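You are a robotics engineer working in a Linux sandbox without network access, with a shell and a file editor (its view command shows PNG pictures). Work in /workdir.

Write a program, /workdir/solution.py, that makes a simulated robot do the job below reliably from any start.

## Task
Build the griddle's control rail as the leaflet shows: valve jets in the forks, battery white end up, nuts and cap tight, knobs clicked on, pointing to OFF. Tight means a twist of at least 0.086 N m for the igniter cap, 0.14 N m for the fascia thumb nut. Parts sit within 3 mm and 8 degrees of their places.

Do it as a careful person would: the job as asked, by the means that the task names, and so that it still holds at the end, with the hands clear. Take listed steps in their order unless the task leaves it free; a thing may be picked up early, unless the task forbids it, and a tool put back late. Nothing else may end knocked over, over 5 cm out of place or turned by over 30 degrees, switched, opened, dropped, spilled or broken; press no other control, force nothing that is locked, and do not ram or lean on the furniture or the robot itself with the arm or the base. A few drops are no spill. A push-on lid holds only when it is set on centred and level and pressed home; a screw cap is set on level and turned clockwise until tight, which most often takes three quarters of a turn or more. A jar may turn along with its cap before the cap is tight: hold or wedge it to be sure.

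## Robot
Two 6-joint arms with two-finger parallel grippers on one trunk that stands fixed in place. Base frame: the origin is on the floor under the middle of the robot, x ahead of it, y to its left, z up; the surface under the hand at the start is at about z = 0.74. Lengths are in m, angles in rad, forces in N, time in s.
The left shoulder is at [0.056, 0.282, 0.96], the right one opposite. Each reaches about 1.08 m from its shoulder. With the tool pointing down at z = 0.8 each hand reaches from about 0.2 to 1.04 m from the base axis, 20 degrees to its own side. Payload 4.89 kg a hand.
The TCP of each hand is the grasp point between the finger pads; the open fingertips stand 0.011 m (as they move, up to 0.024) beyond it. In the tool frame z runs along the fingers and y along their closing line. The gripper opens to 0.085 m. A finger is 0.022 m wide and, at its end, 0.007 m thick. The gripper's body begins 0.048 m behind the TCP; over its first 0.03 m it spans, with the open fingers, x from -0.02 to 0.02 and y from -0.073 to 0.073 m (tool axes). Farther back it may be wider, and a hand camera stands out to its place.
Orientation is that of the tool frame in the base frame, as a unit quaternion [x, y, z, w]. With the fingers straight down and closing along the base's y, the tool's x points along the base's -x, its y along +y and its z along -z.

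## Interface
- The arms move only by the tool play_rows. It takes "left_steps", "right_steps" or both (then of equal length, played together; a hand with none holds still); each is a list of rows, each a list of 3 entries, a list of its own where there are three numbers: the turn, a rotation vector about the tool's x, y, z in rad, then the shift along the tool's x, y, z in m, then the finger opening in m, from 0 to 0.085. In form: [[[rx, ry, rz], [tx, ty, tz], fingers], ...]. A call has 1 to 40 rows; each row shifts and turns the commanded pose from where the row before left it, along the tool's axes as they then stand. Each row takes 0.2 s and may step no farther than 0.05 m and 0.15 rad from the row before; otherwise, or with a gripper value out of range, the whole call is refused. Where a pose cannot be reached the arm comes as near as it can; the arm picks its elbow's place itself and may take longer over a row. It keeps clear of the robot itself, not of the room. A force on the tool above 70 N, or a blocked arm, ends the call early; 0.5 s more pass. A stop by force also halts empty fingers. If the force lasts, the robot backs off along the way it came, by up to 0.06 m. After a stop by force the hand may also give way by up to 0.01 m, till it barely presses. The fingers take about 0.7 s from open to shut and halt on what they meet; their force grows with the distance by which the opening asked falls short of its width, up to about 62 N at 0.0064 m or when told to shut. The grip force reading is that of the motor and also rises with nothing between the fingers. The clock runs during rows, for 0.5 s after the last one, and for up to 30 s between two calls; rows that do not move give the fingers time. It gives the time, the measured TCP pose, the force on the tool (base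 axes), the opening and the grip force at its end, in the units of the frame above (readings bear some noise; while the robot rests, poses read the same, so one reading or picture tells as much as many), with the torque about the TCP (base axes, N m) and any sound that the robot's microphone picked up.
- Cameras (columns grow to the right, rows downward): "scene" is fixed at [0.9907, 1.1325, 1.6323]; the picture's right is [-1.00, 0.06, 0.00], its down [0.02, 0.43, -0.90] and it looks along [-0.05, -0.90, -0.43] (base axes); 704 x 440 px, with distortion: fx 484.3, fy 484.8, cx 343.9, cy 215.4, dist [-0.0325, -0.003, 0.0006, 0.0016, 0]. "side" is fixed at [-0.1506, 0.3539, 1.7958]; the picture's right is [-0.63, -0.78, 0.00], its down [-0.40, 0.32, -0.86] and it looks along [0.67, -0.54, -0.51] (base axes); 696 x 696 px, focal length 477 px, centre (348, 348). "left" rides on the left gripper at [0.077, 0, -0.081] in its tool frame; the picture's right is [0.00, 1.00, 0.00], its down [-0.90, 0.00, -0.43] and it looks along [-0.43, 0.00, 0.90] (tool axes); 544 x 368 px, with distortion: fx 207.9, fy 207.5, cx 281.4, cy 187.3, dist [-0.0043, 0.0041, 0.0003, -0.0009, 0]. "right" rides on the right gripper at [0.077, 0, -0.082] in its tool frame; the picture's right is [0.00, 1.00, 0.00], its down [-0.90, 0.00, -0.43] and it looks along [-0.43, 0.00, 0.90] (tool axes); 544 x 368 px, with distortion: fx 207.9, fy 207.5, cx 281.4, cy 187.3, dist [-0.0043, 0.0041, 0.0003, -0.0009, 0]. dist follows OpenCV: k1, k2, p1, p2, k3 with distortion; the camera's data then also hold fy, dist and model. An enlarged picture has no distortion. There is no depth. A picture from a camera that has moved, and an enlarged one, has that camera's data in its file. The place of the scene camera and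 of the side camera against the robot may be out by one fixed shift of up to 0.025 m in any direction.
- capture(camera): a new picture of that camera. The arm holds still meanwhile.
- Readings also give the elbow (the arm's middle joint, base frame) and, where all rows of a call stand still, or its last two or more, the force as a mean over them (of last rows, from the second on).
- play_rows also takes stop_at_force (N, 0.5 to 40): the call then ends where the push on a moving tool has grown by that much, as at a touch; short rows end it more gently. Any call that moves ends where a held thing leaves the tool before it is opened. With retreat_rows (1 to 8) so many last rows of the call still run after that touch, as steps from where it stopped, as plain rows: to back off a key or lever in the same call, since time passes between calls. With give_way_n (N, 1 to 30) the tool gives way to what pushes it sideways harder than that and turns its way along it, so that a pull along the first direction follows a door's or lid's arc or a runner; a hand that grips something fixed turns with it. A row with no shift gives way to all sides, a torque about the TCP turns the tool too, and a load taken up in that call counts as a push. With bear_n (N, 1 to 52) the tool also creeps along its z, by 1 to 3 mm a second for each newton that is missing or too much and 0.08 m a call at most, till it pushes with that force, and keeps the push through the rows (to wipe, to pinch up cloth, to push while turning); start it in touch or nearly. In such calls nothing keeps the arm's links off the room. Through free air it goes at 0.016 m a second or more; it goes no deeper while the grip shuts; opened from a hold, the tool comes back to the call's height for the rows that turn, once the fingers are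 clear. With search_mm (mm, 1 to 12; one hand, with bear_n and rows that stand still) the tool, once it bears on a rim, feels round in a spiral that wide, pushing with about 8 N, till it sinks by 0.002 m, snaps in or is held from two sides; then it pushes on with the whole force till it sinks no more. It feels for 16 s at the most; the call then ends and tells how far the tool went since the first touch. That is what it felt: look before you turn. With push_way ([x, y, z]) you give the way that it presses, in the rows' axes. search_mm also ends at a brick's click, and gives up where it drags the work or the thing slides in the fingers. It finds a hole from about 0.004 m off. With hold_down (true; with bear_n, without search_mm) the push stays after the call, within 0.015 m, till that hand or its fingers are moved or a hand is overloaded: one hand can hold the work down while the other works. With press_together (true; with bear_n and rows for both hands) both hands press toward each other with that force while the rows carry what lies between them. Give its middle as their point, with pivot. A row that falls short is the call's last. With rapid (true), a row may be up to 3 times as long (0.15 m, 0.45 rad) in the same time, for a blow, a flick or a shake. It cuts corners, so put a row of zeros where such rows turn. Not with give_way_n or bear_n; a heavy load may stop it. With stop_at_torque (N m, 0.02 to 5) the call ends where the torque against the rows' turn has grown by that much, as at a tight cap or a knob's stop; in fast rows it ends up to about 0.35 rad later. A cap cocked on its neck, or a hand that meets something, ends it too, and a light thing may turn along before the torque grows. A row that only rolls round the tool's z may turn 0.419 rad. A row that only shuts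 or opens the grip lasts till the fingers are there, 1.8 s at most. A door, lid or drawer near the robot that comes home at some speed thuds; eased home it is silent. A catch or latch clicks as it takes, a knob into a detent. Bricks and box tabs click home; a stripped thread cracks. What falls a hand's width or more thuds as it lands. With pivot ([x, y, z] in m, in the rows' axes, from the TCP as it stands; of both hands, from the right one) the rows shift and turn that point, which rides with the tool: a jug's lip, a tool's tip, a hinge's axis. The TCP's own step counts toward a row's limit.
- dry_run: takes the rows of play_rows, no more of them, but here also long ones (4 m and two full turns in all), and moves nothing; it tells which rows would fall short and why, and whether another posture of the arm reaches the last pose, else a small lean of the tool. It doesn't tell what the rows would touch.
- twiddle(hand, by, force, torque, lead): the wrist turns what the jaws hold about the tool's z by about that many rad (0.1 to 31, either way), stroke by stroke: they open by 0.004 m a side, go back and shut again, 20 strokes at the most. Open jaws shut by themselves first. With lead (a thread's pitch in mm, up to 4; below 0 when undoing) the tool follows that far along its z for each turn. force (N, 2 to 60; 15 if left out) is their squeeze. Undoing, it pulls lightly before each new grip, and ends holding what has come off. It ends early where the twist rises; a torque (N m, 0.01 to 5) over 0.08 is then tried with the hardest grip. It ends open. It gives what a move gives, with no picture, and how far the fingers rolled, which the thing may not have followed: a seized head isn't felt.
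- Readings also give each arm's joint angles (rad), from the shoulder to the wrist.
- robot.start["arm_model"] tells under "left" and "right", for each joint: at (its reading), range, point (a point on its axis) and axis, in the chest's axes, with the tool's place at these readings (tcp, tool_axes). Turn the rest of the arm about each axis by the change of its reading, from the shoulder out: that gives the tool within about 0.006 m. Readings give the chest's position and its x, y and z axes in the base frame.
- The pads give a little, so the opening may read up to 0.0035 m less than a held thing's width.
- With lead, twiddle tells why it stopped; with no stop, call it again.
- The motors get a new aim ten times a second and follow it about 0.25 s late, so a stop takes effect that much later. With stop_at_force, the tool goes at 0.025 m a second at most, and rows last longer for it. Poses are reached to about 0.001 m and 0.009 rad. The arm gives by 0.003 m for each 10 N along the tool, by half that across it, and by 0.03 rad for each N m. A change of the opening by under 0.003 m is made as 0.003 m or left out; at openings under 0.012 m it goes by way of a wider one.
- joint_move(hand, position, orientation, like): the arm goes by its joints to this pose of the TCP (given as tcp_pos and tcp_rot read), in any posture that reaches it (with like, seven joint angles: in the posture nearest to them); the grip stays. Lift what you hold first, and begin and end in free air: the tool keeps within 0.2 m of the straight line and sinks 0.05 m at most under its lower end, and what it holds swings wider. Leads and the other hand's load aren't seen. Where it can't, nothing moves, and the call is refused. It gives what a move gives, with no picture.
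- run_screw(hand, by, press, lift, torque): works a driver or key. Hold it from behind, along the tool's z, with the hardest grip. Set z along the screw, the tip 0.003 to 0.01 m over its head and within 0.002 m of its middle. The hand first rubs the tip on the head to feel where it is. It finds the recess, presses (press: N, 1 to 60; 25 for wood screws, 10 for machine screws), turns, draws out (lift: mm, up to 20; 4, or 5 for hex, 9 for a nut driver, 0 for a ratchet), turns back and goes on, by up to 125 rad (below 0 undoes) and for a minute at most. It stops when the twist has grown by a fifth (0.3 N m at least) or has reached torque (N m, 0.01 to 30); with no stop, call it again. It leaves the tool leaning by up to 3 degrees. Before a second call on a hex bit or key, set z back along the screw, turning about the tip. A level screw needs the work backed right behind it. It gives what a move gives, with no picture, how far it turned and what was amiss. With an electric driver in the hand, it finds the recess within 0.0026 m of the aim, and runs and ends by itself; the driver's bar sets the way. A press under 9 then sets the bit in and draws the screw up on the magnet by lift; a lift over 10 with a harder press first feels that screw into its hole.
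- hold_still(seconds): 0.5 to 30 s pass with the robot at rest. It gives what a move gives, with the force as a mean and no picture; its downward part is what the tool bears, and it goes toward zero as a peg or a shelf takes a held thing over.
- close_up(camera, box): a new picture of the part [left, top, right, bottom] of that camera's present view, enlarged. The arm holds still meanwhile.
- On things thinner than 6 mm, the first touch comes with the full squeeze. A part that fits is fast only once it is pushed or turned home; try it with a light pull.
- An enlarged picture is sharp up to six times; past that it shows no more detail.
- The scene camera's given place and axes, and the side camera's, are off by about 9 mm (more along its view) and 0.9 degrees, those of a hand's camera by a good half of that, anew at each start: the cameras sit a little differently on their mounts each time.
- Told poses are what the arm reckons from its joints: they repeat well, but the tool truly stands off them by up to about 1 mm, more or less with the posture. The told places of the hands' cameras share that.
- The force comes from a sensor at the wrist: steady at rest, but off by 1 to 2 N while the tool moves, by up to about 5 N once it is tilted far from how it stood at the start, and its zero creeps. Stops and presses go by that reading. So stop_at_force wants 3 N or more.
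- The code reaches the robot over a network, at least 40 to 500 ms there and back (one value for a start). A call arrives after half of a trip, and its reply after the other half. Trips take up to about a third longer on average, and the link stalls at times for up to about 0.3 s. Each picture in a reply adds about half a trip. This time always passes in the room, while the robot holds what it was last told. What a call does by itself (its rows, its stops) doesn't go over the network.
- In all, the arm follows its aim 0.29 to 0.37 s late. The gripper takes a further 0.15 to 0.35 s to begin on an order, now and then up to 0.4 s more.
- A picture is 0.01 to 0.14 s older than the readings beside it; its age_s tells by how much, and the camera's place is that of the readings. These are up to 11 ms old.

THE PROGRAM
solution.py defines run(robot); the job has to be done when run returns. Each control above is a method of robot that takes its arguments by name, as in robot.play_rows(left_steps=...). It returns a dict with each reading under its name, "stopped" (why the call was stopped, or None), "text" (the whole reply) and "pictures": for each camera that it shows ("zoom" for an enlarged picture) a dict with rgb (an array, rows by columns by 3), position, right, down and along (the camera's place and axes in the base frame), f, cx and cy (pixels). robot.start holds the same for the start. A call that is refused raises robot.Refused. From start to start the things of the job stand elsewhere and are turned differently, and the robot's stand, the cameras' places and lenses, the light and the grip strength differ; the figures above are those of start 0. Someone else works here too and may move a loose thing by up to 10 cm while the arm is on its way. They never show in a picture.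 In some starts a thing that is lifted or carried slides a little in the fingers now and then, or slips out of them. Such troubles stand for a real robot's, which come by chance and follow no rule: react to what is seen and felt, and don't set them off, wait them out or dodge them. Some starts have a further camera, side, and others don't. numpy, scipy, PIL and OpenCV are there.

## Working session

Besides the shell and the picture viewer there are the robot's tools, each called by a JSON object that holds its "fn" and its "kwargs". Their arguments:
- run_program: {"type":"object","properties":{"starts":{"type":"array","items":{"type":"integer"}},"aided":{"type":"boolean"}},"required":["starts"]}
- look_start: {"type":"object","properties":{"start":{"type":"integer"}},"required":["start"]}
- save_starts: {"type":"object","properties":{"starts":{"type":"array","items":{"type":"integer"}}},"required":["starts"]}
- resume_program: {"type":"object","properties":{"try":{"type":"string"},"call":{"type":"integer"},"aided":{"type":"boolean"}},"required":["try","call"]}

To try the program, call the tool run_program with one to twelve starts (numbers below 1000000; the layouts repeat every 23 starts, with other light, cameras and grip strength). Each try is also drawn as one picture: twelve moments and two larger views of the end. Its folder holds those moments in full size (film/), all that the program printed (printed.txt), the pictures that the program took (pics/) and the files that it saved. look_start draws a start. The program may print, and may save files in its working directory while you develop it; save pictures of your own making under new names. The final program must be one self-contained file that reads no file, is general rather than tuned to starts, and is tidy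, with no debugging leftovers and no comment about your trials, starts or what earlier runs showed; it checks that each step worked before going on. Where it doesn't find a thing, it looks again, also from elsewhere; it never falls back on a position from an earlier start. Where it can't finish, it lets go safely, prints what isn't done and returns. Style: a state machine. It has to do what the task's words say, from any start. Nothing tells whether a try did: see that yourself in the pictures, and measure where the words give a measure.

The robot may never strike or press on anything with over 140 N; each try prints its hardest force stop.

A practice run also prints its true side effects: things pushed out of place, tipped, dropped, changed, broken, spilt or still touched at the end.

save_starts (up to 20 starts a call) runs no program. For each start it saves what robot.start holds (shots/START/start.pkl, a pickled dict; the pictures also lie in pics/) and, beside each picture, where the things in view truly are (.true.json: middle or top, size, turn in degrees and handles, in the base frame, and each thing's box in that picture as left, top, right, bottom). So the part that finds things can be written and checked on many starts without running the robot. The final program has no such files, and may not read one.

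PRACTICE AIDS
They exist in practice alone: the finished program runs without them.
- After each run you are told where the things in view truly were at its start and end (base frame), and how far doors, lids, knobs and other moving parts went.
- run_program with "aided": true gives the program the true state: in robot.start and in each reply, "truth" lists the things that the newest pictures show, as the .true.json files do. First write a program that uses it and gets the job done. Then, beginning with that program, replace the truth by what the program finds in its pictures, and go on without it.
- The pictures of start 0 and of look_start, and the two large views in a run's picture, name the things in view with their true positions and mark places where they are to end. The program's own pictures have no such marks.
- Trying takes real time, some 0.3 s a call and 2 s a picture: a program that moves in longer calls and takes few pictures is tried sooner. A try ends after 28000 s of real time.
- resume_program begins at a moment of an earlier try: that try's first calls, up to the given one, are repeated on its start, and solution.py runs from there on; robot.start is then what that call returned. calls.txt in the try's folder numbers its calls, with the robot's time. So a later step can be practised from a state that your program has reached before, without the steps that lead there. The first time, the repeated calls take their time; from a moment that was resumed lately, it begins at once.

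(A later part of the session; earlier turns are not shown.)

```bash
cd /workdir/dev/src; cat 00_head.py 10_kin.py 15_materials.py 20_shapes.py 25_parts.py
```

```text
"""Builds the griddle's control rail in the order of its leaflet.

Lengths are in metres, except in the shape tables, which are in millimetres.
A pose is a 4 x 4 matrix in the robot's base frame.
"""
import functools
import itertools
from dataclasses import dataclass, field

import cv2
import numpy as np
from scipy import ndimage
from scipy.spatial import ConvexHull, cKDTree
from scipy.spatial.transform import Rotation

HANDS = ("left", "right")
MM = 0.001
X, Y, Z = np.eye(3)


class Setback(Exception):
    """A step did not work; the state machine looks again and retries it."""


# --------------------------------------------------------------------------
# Rigid geometry
# --------------------------------------------------------------------------

def unit(vector):
    return vector / max(np.linalg.norm(vector), 1e-12)


def turn(axis, angle=1.0):
    return cv2.Rodrigues(np.asarray(axis, float) * angle)[0]


def pose(rotation=None, position=(0, 0, 0)):
    result = np.eye(4)
    if rotation is not None:
        result[:3, :3] = rotation
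    result[:3, 3] = position
    return result


def inverse(frame):
    return pose(frame[:3, :3].T, -frame[:3, :3].T @ frame[:3, 3])


def carry(frame, points):
    return np.asarray(points) @ frame[:3, :3].T + frame[:3, 3]


def shifted(frame, offset):
    return pose(frame[:3, :3], frame[:3, 3] + offset)


def turn_between(start, end):
    """The rotation vector, in the axes of start, that leads to end."""
    return Rotation.from_matrix(start[:3, :3].T @ end[:3, :3]).as_rotvec()


def angle_between(a, b):
    return float(np.arccos(np.clip(unit(a) @ unit(b), -1, 1)))


def angle_about(axis, a, b):
    a, b = a - axis * (a @ axis), b - axis * (b @ axis)
    return float(np.arctan2(axis @ np.cross(a, b), a @ b))


def swing(a, b):
    """The least rotation that takes the direction a to b."""
    axis = np.cross(a, b)
    if np.linalg.norm(axis) < 1e-9:
        axis = np.cross(a, X if abs(a[0]) < 0.9 else Y)
    return turn(unit(axis), angle_between(a, b))


def wrap(angle, period=2 * np.pi):
    return (angle + period / 2) % period - period / 2


def blend(start, end, share):
    return pose(start[:3, :3] @ turn(turn_between(start, end), share),
                start[:3, 3] + share * (end[:3, 3] - start[:3, 3]))


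def gap(a, b):
    return float(np.linalg.norm(a[:3, 3] - b[:3, 3]))


TOOL_DOWN = turn(Y, np.pi)


# --------------------------------------------------------------------------
# Kinematics
# --------------------------------------------------------------------------

class Kinematics:
    """Closed-form joint angles of one arm, in the posture family it starts in."""

    JOINTS = [0, 1, 3, 4, 5, 6]
    MARGINS = np.array([0.1, 0.1, 0.17, 0.1, 0.1, 0.06])

    def __init__(self, start, hand):
        model = start["arm_model"][hand]
        chest = pose(np.array(start["chest axes"]).T, start["chest position"])
        self.points = carry(chest, model["point"])[self.JOINTS]
        self.axes = np.array([unit(chest[:3, :3] @ model["axis"][j]) for j in self.JOINTS])
        self.zero = np.array(model["at"])[self.JOINTS]
        self.range = np.array(model["range"])[self.JOINTS]
        self.tool = chest[:3, :3] @ np.array(model["tool_axes"]).T
        self.base, self.normal, self.wrist_axis = self.points[0], self.axes[1], self.axes[4]
        self.ahead = unit(np.cross(self.normal, Z))
        tcp = carry(chest, model["tcp"])
        self.length = (tcp - self.points[4]) @ self.tool[:, 2]
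        wrist = tcp - self.length * self.tool[:, 2]
        self.aside = (wrist - self.base) @ self.normal
        self.overhang = (wrist - self.points[3]) @ self.wrist_axis
        self.handedness = np.sign(np.cross(self.normal, self.tool[:, 2]) @ self.wrist_axis)
        self.upper = self._flat(self.points[2] - self.points[1])
        self.fore = self._flat(self.points[3] - self.points[2])

    def _flat(self, vector):
        return complex(vector @ self.ahead, vector[2])

    def _wrist(self, position, direction):
        """All joints but the last, and the tool's axes with the last one at its reference."""
        reach = position - self.length * direction - self.base
        radius = np.hypot(reach[0], reach[1])
        if radius < 2 * abs(self.aside):
            return None
        pan = wrap(np.arctan2(reach[1], reach[0]) - np.arcsin(self.aside / radius)
                   - np.arctan2(self.ahead[1], self.ahead[0]))
        back = turn(Z, -pan)
        reach, direction = back @ reach, back @ direction
        axis = self.handedness * np.cross(self.normal, direction)
        if np.linalg.norm(axis) < 0.25:
            return None
        axis = unit(axis)
        span = self._flat(self.base + reach - self.overhang * axis - self.points[1])
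        upper, fore = abs(self.upper), abs(self.fore)
        cosine = (abs(span) ** 2 - upper ** 2 - fore ** 2) / (2 * upper * fore)
        if abs(cosine) >= 1:
            return None
        bend = np.arccos(cosine)
        lift = np.angle(self.upper / span * (upper + fore * np.exp(-1j * bend)))
        elbow = bend - np.angle(self.upper / self.fore)
        pitch = angle_about(self.normal, self.wrist_axis, axis)
        pitched = turn(self.normal, pitch) @ self.tool
        yaw = angle_about(axis, pitched[:, 2], direction)
        changes = [pan * self.axes[0, 2], lift, elbow,
                   (pitch - lift - elbow) * (self.axes[3] @ self.normal), yaw, 0.0]
        return self.zero + changes, back.T @ turn(axis, yaw) @ pitched

    def joints(self, tool):
        """The joint angles for a tool pose, or None where it is out of reach."""
        found = self._wrist(tool[:3, 3], tool[:3, 2])
        if found is None:
            return None
        angles, axes = found
        sense = np.sign(self.axes[5] @ self.tool[:, 2])
        angles[5] = wrap(angles[5] + sense * angle_about(tool[:3, 2], axes[:, 0], tool[:3, 0]))
        inside = (angles > self.range[:, 0] + self.MARGINS) & (angles < self.range[:, 1] - self.MARGINS)
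        return angles if inside.all() else None

    def reaches(self, *tools):
        return all(self.joints(tool) is not None for tool in tools)

    def knuckles(self, tool):
        """The middles of the three wrist joints at a pose within reach."""
        normal = turn(self.axes[0], self._wrist(tool[:3, 3], tool[:3, 2])[0][0] - self.zero[0]) @ self.normal
        last = tool[:3, 3] - self.length * tool[:3, 2]
        middle = last - self.overhang * unit(self.handedness * np.cross(normal, tool[:3, 2]))
        return np.array([last, middle, middle - self.aside * normal])

    def roll(self, tool):
        """The last joint's angle for a pose, which may lie a little out of reach."""
        _, axes = self.drawn_in(tool[:3, 3], tool[:3, 2])
        sense = np.sign(self.axes[5] @ self.tool[:, 2])
        return wrap(self.zero[5] + sense * angle_about(tool[:3, 2], axes[:, 0], tool[:3, 0]))

    def drawn_in(self, position, direction):
        """The nearest place toward the shoulder that the arm reaches, with the tool's reference axes."""
        inward = unit((self.base - position) * [1, 1, 0])
        for distance in np.arange(0, 0.4, 0.003):
            found = self._wrist(position + distance * inward, direction)
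            if found is not None and found[0][2] > self.range[2, 0] + self.MARGINS[2]:
                return position + distance * inward, found[1]
        raise Setback("a pose on the way is out of reach")

    def rolled(self, position, direction, roll):
        """The reachable pose at or near a place, with the last joint at the given angle."""
        position, axes = self.drawn_in(position, direction)
        sense = np.sign(self.axes[5] @ self.tool[:, 2])
        return pose(turn(direction, sense * (roll - self.zero[5])) @ axes, position)


# --------------------------------------------------------------------------
# Materials. A colour is (log red/green, log blue/green, log lightness) beside the grey of the board;
# each material has one or more shades, given as a colour and its spread.
# --------------------------------------------------------------------------

SHADES = {
    "mat": [((0, 0, -0.03), (0.025, 0.025, 0.17)), ((0.01, 0, -0.45), (0.03, 0.03, 0.22))],
    "wood": [((0.22, -0.27, -0.1), (0.045, 0.05, 0.2)), ((0.24, -0.27, -0.5), (0.045, 0.05, 0.22))],
    "brass": [((0.28, -0.6, -0.72), (0.06, 0.1, 0.27)), ((0.16, -0.5, -0.1), (0.07, 0.14, 0.27)),
              ((0.03, -0.12, 0.4), (0.035, 0.12, 0.12))],
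    "black": [((0.03, -0.02, -1.35), (0.045, 0.04, 0.35))],
    "red": [((1.15, -0.07, -0.5), (0.2, 0.06, 0.3))],
    "brown": [((0.34, -0.16, -0.8), (0.05, 0.035, 0.22)), ((0.22, -0.09, -0.95), (0.05, 0.03, 0.35))],
    "green": [((-0.4, -0.35, -0.82), (0.16, 0.07, 0.22))],
    "white": [((0.05, -0.05, 0.28), (0.045, 0.045, 0.18))],
    "steel": [((0.02, 0, -0.12), (0.03, 0.03, 0.25)), ((0, 0.01, -0.6), (0.03, 0.03, 0.3))],
    "sage": [((-0.03, -0.18, 0.15), (0.04, 0.045, 0.2))],
    "beech": [((0.2, -0.28, 0.05), (0.06, 0.07, 0.25))],
    "other": [((0.2, -0.2, -0.4), (0.5, 0.4, 0.7))],
}
MATERIALS = list(SHADES)
BLACK_LEVEL, BOARD_GREY = 24, 150


def colours_of(rgb):
    tones = np.log(rgb.astype(np.float32) + BLACK_LEVEL)
    return np.stack([tones[..., 0] - tones[..., 1], tones[..., 2] - tones[..., 1],
                     tones.mean(axis=-1) - np.log(BOARD_GREY + BLACK_LEVEL)], axis=-1).astype(np.float32)


def likeness(colours):
    """The log likelihood of each material, along a new first axis."""
    def density(middle, spread):
        distance = np.sum(((colours - np.float32(middle)) / np.float32(spread)) ** 2, axis=-1)
        return (1 + distance / 5) ** -4 / np.float32(np.prod(spread))
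    return np.log([sum(density(*shade) for shade in shades) / len(shades) + 0.05 for shades in SHADES.values()])

# --------------------------------------------------------------------------
# Shapes: unions of convex solids, with points along their edges and on their faces
# --------------------------------------------------------------------------

def sphere_points(count):
    index = np.arange(count) + 0.5
    height, angle = 1 - 2 * index / count, np.pi * (1 + 5 ** 0.5) * index
    radius = np.sqrt(1 - height ** 2)
    return np.column_stack([radius * np.cos(angle), radius * np.sin(angle), height])


def circle_points(count):
    angle = 2 * np.pi * (np.arange(count) + 0.5) / count
    return np.column_stack([np.cos(angle), np.sin(angle), np.zeros(count)])


def along_line(a, b, spacing):
    count = max(1, int(round(np.linalg.norm(b - a) / spacing)))
    return a + np.outer((np.arange(count) + 0.5) / count, b - a)


@dataclass
class Solid:
    corners: np.ndarray
    material: str
    outlined: bool = True


@dataclass
class Mark:
    """Lines on a surface: the rim of a bore or the border of a colour."""
    points: np.ndarray
    tangents: np.ndarray
    normals: np.ndarray


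def lathe(material, *profile, at=(0, 0, 0), axis=Z, sides=24, outlined=True):
    """A round solid from (height, radius) pairs."""
    corners = np.vstack([radius * circle_points(sides) + height * Z for height, radius in profile])
    return Solid((corners @ swing(Z, axis).T + at) * MM, material, outlined)


def block(material, x, y, z, bevel=0.0, outlined=True):
    """A box from its three (low, high) spans."""
    middle, half = np.mean([x, y, z], axis=1), np.ptp([x, y, z], axis=1) / 2
    signs = np.array(list(itertools.product((-1, 1), repeat=3)))
    halves = [half - bevel * (1 - axis) for axis in np.eye(3)] if bevel else [half]
    return Solid(np.vstack([middle + signs * h for h in halves]) * MM, material, outlined)


def rim(radius, at, facing=Z):
    """A circle on a level face, or, where facing is None, a band round an upright wall."""
    outward = circle_points(max(16, int(3 * radius)))
    normals = outward if facing is None else np.tile(facing, (len(outward), 1))
    return Mark((radius * outward + at) * MM, np.cross(Z, outward), normals)


def stroke(a, b, facing=Z, spacing=1.5):
    a, b = np.array(a, float), np.array(b, float)
    points = along_line(a, b, spacing)
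    return Mark(points * MM, np.tile(unit(b - a), (len(points), 1)), np.tile(facing, (len(points), 1)))


class Shape:
    SHRINK = 0.15 * MM

    def __init__(self, *pieces, spacing=1.5):
        self.pieces = pieces
        self.solids = [p for p in pieces if isinstance(p, Solid)]
        planes, edges, faces = [], [], []
        for solid in self.solids:
            hull = ConvexHull(solid.corners)
            planes.append(np.unique(hull.equations.round(7), axis=0))
            faces += self._face_samples(solid, hull, spacing * MM)
            if solid.outlined:
                edges += self._edge_samples(hull, spacing * MM)
        edges += [np.hstack([m.points, m.tangents, m.normals, m.normals, np.ones((len(m.points), 1))])
                  for m in pieces if isinstance(m, Mark)]
        self.planes = np.vstack(planes)
        self.firsts = np.cumsum([0] + [len(p) for p in planes[:-1]])
        self.corners = np.vstack([s.corners for s in self.solids])
        self.centre = (self.corners.min(0) + self.corners.max(0)) / 2
        self.radius = np.linalg.norm(self.corners - self.centre, axis=1).max()
        edges = np.vstack(edges + [np.empty((0, 13))])
        edges = edges[~self.contains(edges[:, :3])]
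        self.edge_points, self.tangents, self.sides_a, self.sides_b = np.split(edges[:, :12], 4, axis=1)
        self.creased = edges[:, 12] > 0
        faces = np.vstack(faces)
        faces = faces[~self.contains(faces[:, :3] + 0.3 * MM * faces[:, 3:6])]
        self.face_points, self.face_normals, self.face_materials = faces[:, :3], faces[:, 3:6], faces[:, 6].astype(int)
        self._aspects = {}

    @staticmethod
    def _edge_samples(hull, spacing):
        samples = []
        for face, neighbours in enumerate(hull.neighbors):
            for corner, other in enumerate(neighbours):
                side_a, side_b = hull.equations[face, :3], hull.equations[other, :3]
                if other > face and side_a @ side_b < 0.99999:
                    a, b = hull.points[np.delete(hull.simplices[face], corner)]
                    points = along_line(a, b, spacing)
                    rest = np.concatenate([unit(b - a), side_a, side_b, [side_a @ side_b < 0.85]])
                    if np.linalg.norm(b - a) > 0.45 * spacing:
                        samples.append(np.hstack([points, np.tile(rest, (len(points), 1))]))
        return samples

    @staticmethod
    def _face_samples(solid, hull, spacing):
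        triangles = hull.points[hull.simplices]
        areas = np.linalg.norm(np.cross(triangles[:, 1] - triangles[:, 0], triangles[:, 2] - triangles[:, 0]), axis=1)
        count = int(areas.sum() / 2 / spacing ** 2) + 1
        index = np.arange(count)
        chosen = np.searchsorted(np.cumsum(areas) / areas.sum(), (index + 0.5) / count)
        root, share = np.sqrt(index * 0.7548777 % 1), index * 0.5698403 % 1
        weights = np.column_stack([1 - root, root * (1 - share), root * share])
        points = np.einsum("nk,nkd->nd", weights, triangles[chosen])
        return [np.column_stack([points, hull.equations[chosen, :3], np.full(count, MATERIALS.index(solid.material))])]

    def depths(self, points):
        """How far each point lies outside the nearest solid, by its planes; below zero inside."""
        heights = points @ self.planes[:, :3].T + self.planes[:, 3]
        return np.maximum.reduceat(heights, self.firsts, axis=1).min(axis=1) if len(points) else np.empty(0)

    def contains(self, points):
        return self.depths(points) < -self.SHRINK

    def hides(self, points, eye):
        """Whether the line from each point to the eye passes through the shape."""
        hidden = np.zeros(len(points), bool)
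        rays = eye - points
        nearest = np.clip(np.sum((self.centre - points) * rays, axis=1) / np.sum(rays ** 2, axis=1), 0, 1)
        near = np.linalg.norm(points + nearest[:, None] * rays - self.centre, axis=1) < self.radius
        if near.any():
            start = (points[near] @ self.planes[:, :3].T + self.planes[:, 3] + self.SHRINK).astype(np.float32)
            rate = (rays[near] @ self.planes[:, :3].T).astype(np.float32)
            rate[np.abs(rate) < 1e-9] = 1e-9
            crossing = -start / rate
            enter = np.maximum.reduceat(np.where(rate < 0, crossing, 0), self.firsts, axis=1)
            leave = np.minimum.reduceat(np.where(rate > 0, crossing, 1), self.firsts, axis=1)
            hidden[near] = (np.maximum(enter, 0) < np.minimum(leave, 1)).any(axis=1)
        return hidden

    def seen_edges(self, eye):
        """The edge samples that an eye, given in the shape's frame, sees, and which of them are outline."""
        rays = eye - self.edge_points
        front_a, front_b = np.sum(rays * self.sides_a, axis=1) > 0, np.sum(rays * self.sides_b, axis=1) > 0
        outline = front_a != front_b
        index = np.flatnonzero(outline | (self.creased & front_a))
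        index = index[~self.hides(self.edge_points[index], eye)]
        return index, outline[index]

    def seen_faces(self, eye, most=400):
        """Face samples that an eye sees, as dense as they would lie in its picture."""
        rays = eye - self.face_points
        facing = np.sum(rays * self.face_normals, axis=1) / np.linalg.norm(rays, axis=1)
        index = np.flatnonzero(facing > 0.15 + 0.85 * (np.arange(len(rays)) * 0.618034 % 1))
        index = index[::len(index) // most + 1]
        return index[~self.hides(self.face_points[index], eye)]


    def aspect(self, eye):
        """A thinned-out set of the edge and face samples seen from about that direction."""
        key = tuple(np.round(unit(eye - self.centre) * 7).astype(int))
        if key not in self._aspects:
            eye = self.centre + 0.19 * unit(np.array(key, float))
            edges, outline = self.seen_edges(eye)
            edges = np.concatenate([edges, edges[outline]])
            self._aspects[key] = edges[::len(edges) // 110 + 1], self.seen_faces(eye, 90)
        return self._aspects[key]

    def lowest(self, frame):
        return float(carry(frame, self.corners)[:, 2].min())

# --------------------------------------------------------------------------
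# The parts. Each frame has its origin under the part's middle; on the finished rail all frames are
# parallel, with x toward the forks and y toward the gas inlet.
# --------------------------------------------------------------------------

SOCKETS = (145, 80, -80, -145)
POSTS = (195, -195)
BOARD_HEIGHT = 12 * MM
WIDE_OPEN = 85 * MM
BOARD_SPAN = (-150, 180), (-420, 420)


def rail_pieces():
    pieces = [block("black", (-16, 16), (-210, 210), (15, 39), 1.0),
              block("steel", (-16, 16), (-16, 16), (39, 51)),
              lathe("brass", (210, 11), (220, 11), at=(0, 0, 27), axis=Y, sides=6, outlined=False),
              lathe("brass", (220, 7), (236, 7), at=(0, 0, 27), axis=Y, sides=12, outlined=False)]
    for side in (-1, 1):
        pieces += [stroke((13.8 * side, -13, 51), (13.8 * side, 13, 51)),
                   stroke((-13, 13.8 * side, 51), (13, 13.8 * side, 51)),
                   block("steel", (-50, 50), (170 * side - 14.7, 170 * side + 14.7), (0, 3))]
    for y in SOCKETS:
        pieces += [lathe("brass", (39, 11.9), (51, 11.9), at=(0, y, 0)), rim(6.6, (0, y, 50)), rim(7.7, (0, y, 51)),
                   block("steel", (24.3, 31.7), (y + 5.7, y + 8.7), (39, 61.3)),
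                   block("steel", (24.3, 31.7), (y - 8.7, y - 5.7), (39, 61.3)),
                   block("steel", (16, 32), (y - 9, y + 9), (36, 39), outlined=False)]
    for y in POSTS:
        pieces += [lathe("steel", (39, 8), (75, 8), at=(0, y, 0)),
                   lathe("steel", (75, 2.8), (91.2, 2.8), (92, 2.0), at=(0, y, 0), sides=12)]
    return pieces


def fascia_pieces():
    pieces = [block("sage", (-29, 29), (-215, 215), (0, 10.8)), rim(11.4, (0, 0, 10.8))]
    for y in SOCKETS:
        pieces += [rim(5.5, (0, y, 10.8)), rim(28, (0, y, 10.8))]
    return pieces + [rim(3.5, (0, y, 10.8)) for y in POSTS]


RAIL = Shape(*rail_pieces(), spacing=2)
FASCIA = Shape(*fascia_pieces(), spacing=3)
BOARD = Shape(block("mat", *BOARD_SPAN, (-12, 0)), spacing=12)
VALVE = Shape(lathe("brass", (0, 5.5), (0.8, 6.3), (11, 6.3)),
              block("brass", (-10.9, 10.9), (-10.9, 10.9), (11, 33), 1.2),
              lathe("brass", (33, 4), (60.5, 4), (61.3, 3.2), sides=16),
              lathe("brass", (11, 4.4), (32, 4.4), at=(0, 0, 17), axis=X, sides=16),
              lathe("brass", (32.6, 4.8), (40.8, 4.8), at=(0, 0, 17), axis=X, sides=16))
BARREL = Shape(block("black", (-13, 13), (-13, 13), (0, 12)),
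               lathe("black", (12, 13.5), (33.2, 13.5), (34, 12.7)),
               lathe("black", (34, 10.5), (52.2, 10.5), (52.9, 9.8)), rim(8.4, (0, 0, 52.9)))
BATTERY = Shape(lathe("green", (0, 7.1), (35, 7.1)), lathe("white", (35, 7.1), (48.3, 7.1)),
                lathe("steel", (48.3, 2.5), (50, 2.5), sides=12))
CAP = Shape(lathe("black", (0, 14.6), (21.8, 14.6), (22.7, 13.8)),
            lathe("red", (22.7, 11.1), (24.5, 11.1), (27.5, 8.1)), rim(11.3, (0, 0, 0), -Z))
NUT = Shape(lathe("steel", (0, 6.6), (3.8, 6.6)), lathe("steel", (3.8, 10.85), (13.5, 10.85)),
            rim(3.4, (0, 0, 13.5)), rim(3.4, (0, 0, 0), -Z))
KNOB = Shape(lathe("brown", (0, 17.9), (4.8, 17.9), (6.5, 16.1)),
             lathe("brown", (6.5, 12.1), (23.2, 12.1), (25.2, 10.1)),
             block("brown", (9, 19.2), (-4.4, 4.4), (6, 23.3), 1.3),
             block("white", (0, 11.5), (-1.6, 1.6), (25.2, 25.7)),
             block("white", (12, 18), (-1.6, 1.6), (23.3, 23.8)), rim(4.6, (0, 0, 0), -Z))
STANDS = Shape(*[lathe("beech", (0, 14.4), (12, 14.4), at=(x, y, 0), sides=16)
                 for x, y in itertools.product((-70, 30), (280, 355))],
               lathe("beech", (0, 14.9), (14, 14.9), at=(-105, 70, 0), sides=16), spacing=3)
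NAME_PLATE = Shape(block("white", (-149, -130), (316, 420), (0, 0.5)), spacing=10)


@dataclass(frozen=True, eq=False)
class Kind:
    name: str
    shape: Shape
    places: tuple      # the (y, z) of each one on the finished rail
    period: float      # the turn about its axis that leaves it the same, or zero if any turn does
    telltales: tuple   # the materials that give it away in a picture
    fingertips: tuple  # how far down it the fingers may reach to put it in its place
    azimuths: tuple    # and from which sides
    entry: float       # how far above its place it first meets its counterpart
    drop: float = 0.0  # how far above its place it is let go
    leans: tuple = (0,)  # how far the tool may lean against its axis


KINDS = {kind.name: kind for kind in (
    Kind("barrel", BARREL, ((0, 39),), np.pi / 2, ("black",), (16,), (0, np.pi / 6, np.pi / 3), 12 * MM),
    Kind("valve", VALVE, tuple((y, 40) for y in SOCKETS), 2 * np.pi, ("brass",), (14,), (0, np.pi), 11 * MM),
    Kind("fascia", FASCIA, ((0, 66),), 2 * np.pi, (), (1.6,), (np.pi / 2, -np.pi / 2), 35 * MM,
         leans=(0, 0.2, -0.2)),
    Kind("nut", NUT, tuple((y, 77) for y in POSTS), 0.0, ("steel", "white"), (3.5,), (0,), 15 * MM),
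    Kind("battery", BATTERY, ((0, 43),), 0.0, ("green", "white"), (36,), (0,), 49 * MM, 16 * MM),
    Kind("cap", CAP, ((0, 78),), 0.0, ("black", "red"), (6, 13.7), (0,), 14 * MM),
    Kind("knob", KNOB, tuple((y, 80) for y in SOCKETS), 2 * np.pi, ("brown",), (9, 13.7),
         tuple(side + turned for turned in (0, 0.35, -0.35) for side in (0, np.pi)), 21 * MM))}


@dataclass(eq=False)
class Part:
    kind: Kind
    frame: np.ndarray
    score: float = 0.0

    @property
    def body(self):
        return self.kind.shape, self.frame

    @property
    def centre(self):
        return carry(self.frame, self.kind.shape.centre)

    @property
    def tilt(self):
        return angle_between(self.frame[:3, 2], Z)

    def distances(self, points):
        return self.kind.shape.depths(carry(inverse(self.frame), points))


def fingertip(opening):
    """How far the fingertips stand beyond the TCP."""
    return np.sqrt(0.0575 ** 2 - (opening / 2 - 0.0055) ** 2) - 0.0332


def link(width, *corners):
    """A flat link of the gripper from its (y, z) outline."""
    return Solid(np.array([(x, y, z) for x in (-width, width) for y, z in corners]) * MM, "black", False)


@functools.cache
def _gripper(opening, fingers_only):
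    pad, tip = opening / 2, fingertip(opening * MM) / MM
    knee = 55.2 + 6.9 * opening / 85, -63.5 - 23.8 * opening / 85
    pieces = [block("black", (-31, 31), (-38, 38), (-95, -65), 8, False),
              lathe("black", (-240, 40), (-95, 40), sides=12, outlined=False),
              Solid(np.array([(x, y, z) for x, z in ((56, -87), (97, -68), (108, -92), (66, -112), (35, -125))
                              for y in (-45, 45)]) * MM, "other", False)]
    for side in (-1, 1):
        outlines = [(11, (pad, tip), (pad + 7.3, tip), (pad + 8.5, tip - 38), (pad, tip - 38)),
                    (13.5, (pad + 5, tip - 20), (pad + 12, tip - 22), (pad + 31, tip - 48), (pad + 28, tip - 57),
                     (pad + 2, tip - 48)),
                    (19.5, (pad + 2, tip - 42), (pad + 12, tip - 40), (20, -80), (8, -76)),
                    (9, (pad + 21, tip - 52), (pad + 30, tip - 46), (knee[0] + 7, knee[1]), (knee[0], knee[1] - 7),
                     (30, -90))]
        pieces += [link(width, *[(side * y, z) for y, z in corners]) for width, *corners in outlines]
    return Shape(*pieces[3 * fingers_only:], spacing=5)


def gripper_shape(opening, fingers_only=False):
    return _gripper(round(opening / MM), fingers_only)
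```

```bash
cd /workdir/dev/src; cat 30_camera.py 40_fit.py 45_rail.py 48_bench.py
```

```text
# --------------------------------------------------------------------------
# Cameras
# --------------------------------------------------------------------------

def told_pose(picture):
    axes = np.array([picture["right"], picture["down"], picture["along"]], float).T
    return pose(Rotation.from_matrix(axes).as_matrix(), picture["position"])


class Camera:
    """A hand's camera, with the measured correction of its mount and the gains that undo its colour cast."""

    def __init__(self, picture, tool):
        self.mount = inverse(tool) @ told_pose(picture)
        self.correction, self.gains = np.eye(4), np.ones(3)
        self.focal, self.middle = picture["f"], np.array([picture["cx"], picture["cy"]])
        self.size = np.array(picture["rgb"].shape[1::-1])

    def box_round(self, tool, centre, radius):
        local = carry(inverse(tool @ self.mount @ self.correction), centre)
        depth = max(local[2], 0.02)
        half = self.focal * radius * np.linalg.norm(local) / depth ** 2 * self.size / self.size[1]
        half = np.clip(half, self.size / 12, self.size / 2)
        middle = np.clip(self.middle + self.focal * local[:2] / depth, half, self.size - half)
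        return np.round(np.concatenate([middle - half, middle + half])).astype(int).tolist()

    def tool_for(self, centre, distance, heading, slant, lean=0.0):
        """The tool pose from which the camera sees a point at that distance, heading and angle off the vertical."""
        rotation = turn(Z, heading) @ TOOL_DOWN @ turn(Y, -lean)
        sight = turn(Z, heading) @ [np.sin(slant), 0, -np.cos(slant)]
        return pose(rotation, centre - distance * sight - rotation @ self.mount[:3, 3])


class View:
    """One undistorted picture with the place it was taken from."""

    def __init__(self, picture, camera, opening):
        self.rgb = np.ascontiguousarray(picture["rgb"])
        self.camera, self.opening = camera, opening
        self.told = told_pose(picture)
        self.tool = self.told @ inverse(camera.mount)
        self.focal = float(picture["f"])
        self.middle = np.array([picture["cx"], picture["cy"]]) - 0.5
        self.size = np.array(self.rgb.shape[1::-1])
        self.tones = cv2.GaussianBlur(np.log(self.rgb.astype(np.float32) + BLACK_LEVEL), (0, 0), 0.7)
        self.blockers = [(gripper_shape(opening, fingers_only=True), self.tool)]

    @property
    def frame(self):
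        return self.told @ self.camera.correction

    @property
    def eye(self):
        return self.frame[:3, 3]

    def project(self, points):
        """Pixels and depths of points in the base frame."""
        local = carry(inverse(self.frame), points)
        depth = np.maximum(local[..., 2], 1e-3)
        return self.middle + self.focal * local[..., :2] / depth[..., None], depth

    def on_level(self, pixels, level):
        """Where the pixels' lines of sight meet a level plane."""
        pixels = np.asarray(pixels, float)
        rays = np.concatenate([(pixels - self.middle) / self.focal, np.ones(pixels.shape[:-1] + (1,))], axis=-1)
        rays = rays @ self.frame[:3, :3].T
        return self.eye + rays * (level - self.eye[2]) / np.minimum(rays[..., 2:], -1e-3)

    def shows(self, points, border=3, others=()):
        """Whether points lie in the picture and behind neither the gripper nor other things."""
        pixels, _ = self.project(points)
        shown = np.all((pixels > border) & (pixels < self.size - 1 - border), axis=1)
        for shape, frame in [*self.blockers, *others]:
            back = inverse(frame)
            shown[shown] = ~shape.hides(carry(back, points[shown]), carry(back, self.eye))
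        return shown

    def balanced(self):
        """The picture without colour cast, at an even exposure."""
        rgb = (self.rgb * self.camera.gains).astype(np.float32)
        return rgb * (BOARD_GREY / max(np.percentile(rgb[::3, ::3, 1], 65), 1.0))

    def outlines(self, things, zoom=1.0):
        """A mask of the pixels that shapes at their poses cover."""
        mask = np.zeros(np.round(self.size[::-1] * zoom).astype(int), np.uint8)
        for shape, frame in things:
            for solid in shape.solids:
                pixels, depth = self.project(carry(frame, solid.corners))
                if depth.min() > 0.01:
                    corners = np.clip((pixels + 0.5) * zoom - 0.5, -4000, 4000)
                    cv2.fillConvexPoly(mask, cv2.convexHull(np.round(corners * 4).astype(np.int32)), 1, shift=2)
        return mask

    @staticmethod
    def sample(image, pixels):
        pixels = np.asarray(pixels, np.float32)
        grid = pixels if pixels.ndim == 3 else pixels[None]
        values = cv2.remap(image, grid[..., 0], grid[..., 1], cv2.INTER_LINEAR, borderMode=cv2.BORDER_REPLICATE)
        return values if pixels.ndim == 3 else values[0]


# --------------------------------------------------------------------------
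# Fitting shapes to the edges in pictures
# --------------------------------------------------------------------------

FAINT_EDGE = 0.012


@dataclass
class Edges:
    """A shape's edge samples in one view, and where the picture's edges lie across them."""
    view: View
    points: np.ndarray
    pixels: np.ndarray
    normals: np.ndarray
    scale: np.ndarray
    outline: np.ndarray
    offsets: np.ndarray = None
    strengths: np.ndarray = None

    @classmethod
    def of(cls, shape, frame, view, others=()):
        index, outline = shape.seen_edges(carry(inverse(frame), view.eye))
        points = carry(frame, shape.edge_points[index])
        pixels, depth = view.project(points)
        runs = view.project(points + MM * shape.tangents[index] @ frame[:3, :3].T)[0] - pixels
        lengths = np.linalg.norm(runs, axis=1)
        scale = view.focal / depth
        kept = view.shows(points, others=others) & (lengths > 0.3 * MM * scale)
        normals = runs[kept, ::-1] * [1, -1] / lengths[kept, None]
        return cls(view, points[kept], pixels[kept], normals, scale[kept], outline[kept])

    def seek(self, reach, shift=(0, 0)):
        """Finds the likeliest edge within reach of each sample."""
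        self.offsets, self.strengths = np.zeros((2, len(self.points)))
        if not len(self.points):
            return self
        span = max(reach * self.scale.mean(), 1.5)
        step = max(0.7, span / 10)
        steps = step * np.arange(-int(span / step) - 3, int(span / step) + 4)
        across = (self.pixels + shift)[:, None] + steps[:, None] * self.normals[:, None]
        along = (self.normals[:, ::-1] * [1, -1])[:, None] * max(1.0, 0.3 * MM * self.scale.mean())
        profile = sum(View.sample(self.view.tones, across + side * along) for side in (-1, 0, 1)) / 3
        slope = np.linalg.norm(profile[:, 2:] - profile[:, :-2], axis=2) / (2 * min(step, 1.2) * np.sqrt(3))
        before, here, after = slope[:, :-2], slope[:, 1:-1], slope[:, 2:]
        worth = np.where((here >= before) & (here > after) & (here > FAINT_EDGE),
                         np.sqrt(here) * np.exp(-(steps[2:-2] / span) ** 2), 0)
        rows, best = np.arange(len(worth)), worth.argmax(axis=1)
        before, here, after = before[rows, best], here[rows, best], after[rows, best]
        fine = 0.5 * (before - after) / np.minimum(before - 2 * here + after, -1e-9)
        self.offsets = steps[2:-2][best] + step * np.clip(fine, -0.5, 0.5) + self.normals @ shift
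        self.strengths = np.where(worth[rows, best] > 0, here / (here + 3 * FAINT_EDGE), 0)
        return self

    def weights(self, spread):
        """Robust weights, given how far off a true edge may still be."""
        sigma = np.hypot(0.5, spread * self.scale)
        return self.strengths / (sigma ** 2 * (1 + (self.offsets / sigma) ** 2) ** 2)

    def rates(self, frame):
        """How the offsets follow a turn and a shift of the shape, about and along a frame's axes."""
        camera = self.view.frame
        slope = (self.pixels - self.view.middle) / self.view.focal
        pull = np.column_stack([self.normals, -np.sum(self.normals * slope, axis=1)]) * self.scale[:, None]
        pull = pull @ camera[:3, :3].T @ frame[:3, :3]
        return np.hstack([np.cross(carry(inverse(frame), self.points), pull), pull])

    def support(self):
        """For each sample, how well an edge bears it out, from 0 to 1."""
        sigma = np.hypot(0.9, 0.3 * MM * self.scale)
        return np.minimum(1, 1.6 * self.strengths) * np.exp(-0.5 * (self.offsets / sigma) ** 2)


def twisted(twist):
    return pose(turn(twist[:3]), twist[3:])


def slack(tilt, yaw, across, height):
    """How far a pose may be from its guess: radians about, and metres along, the axes of its frame."""
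    return np.array([tilt, tilt, yaw, across, across, height])


FREE = slack(0.5, 0.5, 0.02, 0.02)
EDGE_TRUST = 0.1


def displacement(bodies, anchor, views, freedom, reaches, others=()):
    """The one motion, about an anchor, that brings the edges of shapes at their poses onto those of the views.

    Reaches are in millimetres.
    """
    twist, motion = np.zeros(6), np.eye(4)
    for reach in reaches:
        moved = [(shape, motion @ frame) for shape, frame in bodies]
        matches = [Edges.of(*body, view, [*others, *moved[:index], *moved[index + 1:]]).seek(reach * MM)
                   for index, body in enumerate(moved) for view in views]
        rates = [match.rates(shifted(anchor, anchor[:3, :3] @ twist[3:])) for match in matches]
        for spread in (1.0, 0.5, 0.3):
            matrix, vector = np.diag(freedom ** -2.0), -twist / freedom ** 2
            for match, rate in zip(matches, rates):
                weighted = rate.T * EDGE_TRUST * match.weights(spread * reach * MM)
                matrix, vector = matrix + weighted @ rate, vector + weighted @ match.offsets
            change = np.linalg.solve(matrix, vector)
            twist = twist + change
            for match, rate in zip(matches, rates):
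                match.offsets = match.offsets - rate @ change
        motion = anchor @ twisted(twist) @ inverse(anchor)
    return motion


def fit(shape, guess, views, freedom=FREE, reaches=(3, 2, 1.2, 0.8, 0.6), axes=None, others=()):
    """Moves a shape from the guess until its edges lie on those of the views."""
    anchor = pose(guess[:3, :3] if axes is None else axes, carry(guess, shape.centre))
    return displacement([(shape, guess)], anchor, views, freedom, reaches, others) @ guess


def edge_support(shape, frame, views, others=()):
    """The share of a shape's edges that the views bear out; outlines count double."""
    matches = [Edges.of(shape, frame, view, others).seek(0.7 * MM) for view in views]
    weights = np.concatenate([1.0 + m.outline for m in matches])
    return float(np.concatenate([m.support() for m in matches]) @ weights / max(weights.sum(), 30))


# --------------------------------------------------------------------------
# Finding the board and the rail, and measuring the cameras against them
# --------------------------------------------------------------------------

class Plan:
    """A level grid over the bench, on which pictures are laid side by side."""

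    def __init__(self, frame, x_span, y_span, pitch):
        self.pitch = pitch
        self.local = np.stack(np.meshgrid(np.arange(*x_span, pitch), np.arange(*y_span, pitch), [0.0],
                                          indexing="ij"), axis=-1)[:, :, 0]
        self.points = carry(frame, self.local)

    def lay(self, view, image, zoom=1.0):
        """An image of the view as it falls on the grid, and the cells that it shows."""
        pixels, _ = view.project(self.points)
        inside = np.all((pixels > 1) & (pixels < view.size - 2), axis=-1)
        hidden = View.sample(cv2.dilate(view.outlines(view.blockers), np.ones((9, 9), np.uint8)), pixels)
        return View.sample(image, (pixels + 0.5) * zoom - 0.5), inside & (hidden == 0)

    def best_fit(self, image, pattern, reach, yaws):
        """The pose at which a pattern, a function of its own x and y, matches an image on the grid best."""
        half = int(reach / self.pitch)
        x, y = np.mgrid[-half:half + 1, -half:half + 1] * self.pitch
        best = -np.inf, None
        for yaw in yaws:
            kernel = pattern(x * np.cos(yaw) + y * np.sin(yaw), y * np.cos(yaw) - x * np.sin(yaw)).astype(np.float32)
            match = cv2.filter2D(image.astype(np.float32), -1, kernel / np.abs(kernel).sum(),
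                                 borderType=cv2.BORDER_CONSTANT)
            if match.max() > best[0]:
                best = float(match.max()), pose(turn(Z, yaw), self.points.reshape(-1, 3)[match.argmax()])
        return best


def within(x, y, spans, margin=0.0):
    (x_low, x_high), (y_low, y_high) = np.array(spans) * MM
    return (x > x_low - margin) & (x < x_high + margin) & (y > y_low - margin) & (y < y_high + margin)


def find_board(views, table):
    """The board is a grey oblong on warmer wood. Returns the rail's rough pose on it, or None."""
    plan = Plan(pose(None, (0, 0, table + BOARD_HEIGHT)), (0.4, 1.25), (-0.9, 0.9), 0.005)
    grey, count = np.zeros((2,) + plan.points.shape[:2])
    for camera in {view.camera for view in views}:
        laid = [plan.lay(view, colours_of(view.rgb)) for view in views if view.camera is camera]
        lit = np.concatenate([colours[shown & (colours[..., 2] > -0.4)] for colours, shown in laid])
        coolest = np.percentile(lit[:, 0] - lit[:, 1], 10)
        for colours, shown in laid:
            grey += shown * np.clip(1.5 - (colours[..., 0] - colours[..., 1] - coolest) / 0.16, -1, 1)
            count += shown
    match, frame = plan.best_fit(
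        grey / np.maximum(count, 1),
        lambda x, y: (2.0 * within(x, y, BOARD_SPAN) - within(x, y, BOARD_SPAN, 0.04) - within(x, y, BOARD_SPAN, -0.04)),
        0.52, np.radians(np.arange(-30, 31, 2)))
    return frame if match > 0.4 else None


def balance(camera, views, rail):
    """Sets a camera's gains so that the board looks neutral."""
    plan = Plan(rail, *np.array(BOARD_SPAN) * 0.9 * MM, 0.005)
    laid = [plan.lay(view, view.rgb) for view in views if view.camera is camera]
    camera.gains = BOARD_GREY / np.median(np.concatenate([rgb[shown] for rgb, shown in laid]), axis=0)


MOUNT_SLACK = slack(0.012, 0.012, 0.005, 0.008)
RAIL_SLACK = slack(0.001, 0.03, 0.02, 0.01)


def calibrate(rail, views, reaches):
    """Refines the rail's pose and the mounts of the views' cameras together. Returns the rail's pose."""
    cameras = list(dict.fromkeys(view.camera for view in views))
    spreads = np.concatenate([RAIL_SLACK] + [MOUNT_SLACK] * len(cameras))
    for reach in reaches:
        terms = []
        for view, shape in itertools.product(views, (RAIL, BOARD)):
            match = Edges.of(shape, rail, view, [(RAIL, rail)] * (shape is BOARD)).seek(reach * MM)
            columns = np.r_[0:6, 6 + 6 * cameras.index(view.camera) + np.arange(6)]
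            terms.append((match, columns, np.hstack([match.rates(rail), -match.rates(view.frame)])))
        so_far = np.concatenate([Rotation.from_matrix(rail[:3, :3]).as_rotvec() * [1, 1, 0], np.zeros(3)] + [
            np.r_[Rotation.from_matrix(c.correction[:3, :3]).as_rotvec(), c.correction[:3, 3]] for c in cameras])
        total = np.zeros(len(spreads))
        for spread in (1.0, 0.6, 0.35):
            matrix, vector = np.diag(spreads ** -2.0), -(so_far + total) / spreads ** 2
            for match, columns, rate in terms:
                weighted = rate.T * EDGE_TRUST * match.weights(spread * reach * MM)
                matrix[np.ix_(columns, columns)] += weighted @ rate
                vector[columns] += weighted @ match.offsets
            change = np.linalg.solve(matrix, vector)
            total += change
            for match, columns, rate in terms:
                match.offsets = match.offsets - rate @ change[columns]
        rail = rail @ twisted(total[:6])
        for camera, twist in zip(cameras, total[6:].reshape(-1, 6)):
            camera.correction = camera.correction @ twisted(twist)
    return rail

# --------------------------------------------------------------------------
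# The bench: what is known to be where
# --------------------------------------------------------------------------

class Bench:
    """The table, the board with the rail, and the parts found so far."""

    def __init__(self, rail, views):
        self.rail = rail
        self.loose, self.fitted = [], []
        self.table_span = self._table_span(views)

    def _table_span(self, views):
        plan = Plan(shifted(self.rail, -BOARD_HEIGHT * Z), (-0.4, 0.21), (-0.9, 0.9), 0.004)
        x, y = plan.local[..., 0], plan.local[..., 1]
        top = within(x, y, BOARD_SPAN, 0.012)
        for view in views:
            colours, shown = plan.lay(view, colours_of(view.balanced()))
            alike = likeness(colours)
            top |= shown & (alike[MATERIALS.index("wood")] > alike[MATERIALS.index("other")] + 2.5)
        rows = ndimage.binary_closing(top[:, np.abs(y[0]) < 0.4].mean(axis=1) > 0.5, iterations=2)
        columns = ndimage.binary_closing(top[np.abs(x[:, 0]) < 0.14].mean(axis=0) > 0.4, iterations=2)
        spans = []
        for inside, places in ((rows, x[:, 0]), (columns, y[0])):
            runs, _ = ndimage.label(inside)
            run = places[runs == runs[np.abs(places).argmin()]]
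            spans.append((run.min() / MM, run.max() / MM))
        return spans

    @property
    def level(self):
        return self.rail[2, 3]

    def local(self, points):
        return carry(inverse(self.rail), points)

    def on_board(self, points, margin=0.0):
        local = self.local(points)
        return within(local[..., 0], local[..., 1], BOARD_SPAN, margin)

    def on_table(self, points, margin=0.0):
        local = self.local(points)
        return within(local[..., 0], local[..., 1], self.table_span, margin)

    def ground(self, points, margin=0.0):
        return self.level - BOARD_HEIGHT * ~self.on_board(points, margin)

    def clearance(self, shape, frame):
        """How far a shape floats above the table or the board."""
        points = carry(frame, np.vstack([shape.corners, shape.edge_points]))
        return float(np.min(points[:, 2] - self.ground(points, -MM)))

    def bodies(self, without=()):
        """Everything that stands on the table or the board, as shapes with their poses."""
        return ([(RAIL, self.rail), (STANDS, self.rail), (NAME_PLATE, self.rail)]
                + [part.body for part in self.loose + self.fitted if part not in without])

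    def missing(self, kind):
        return len(kind.places) - sum(part.kind is kind for part in self.loose + self.fitted)

    def open_seats(self, kind):
        seats = [self.rail @ pose(None, (0, y * MM, z * MM)) for y, z in kind.places]
        return [seat for seat in seats if not any(part.kind is kind and gap(part.frame, seat) < 0.02
                                                  for part in self.fitted)]
```

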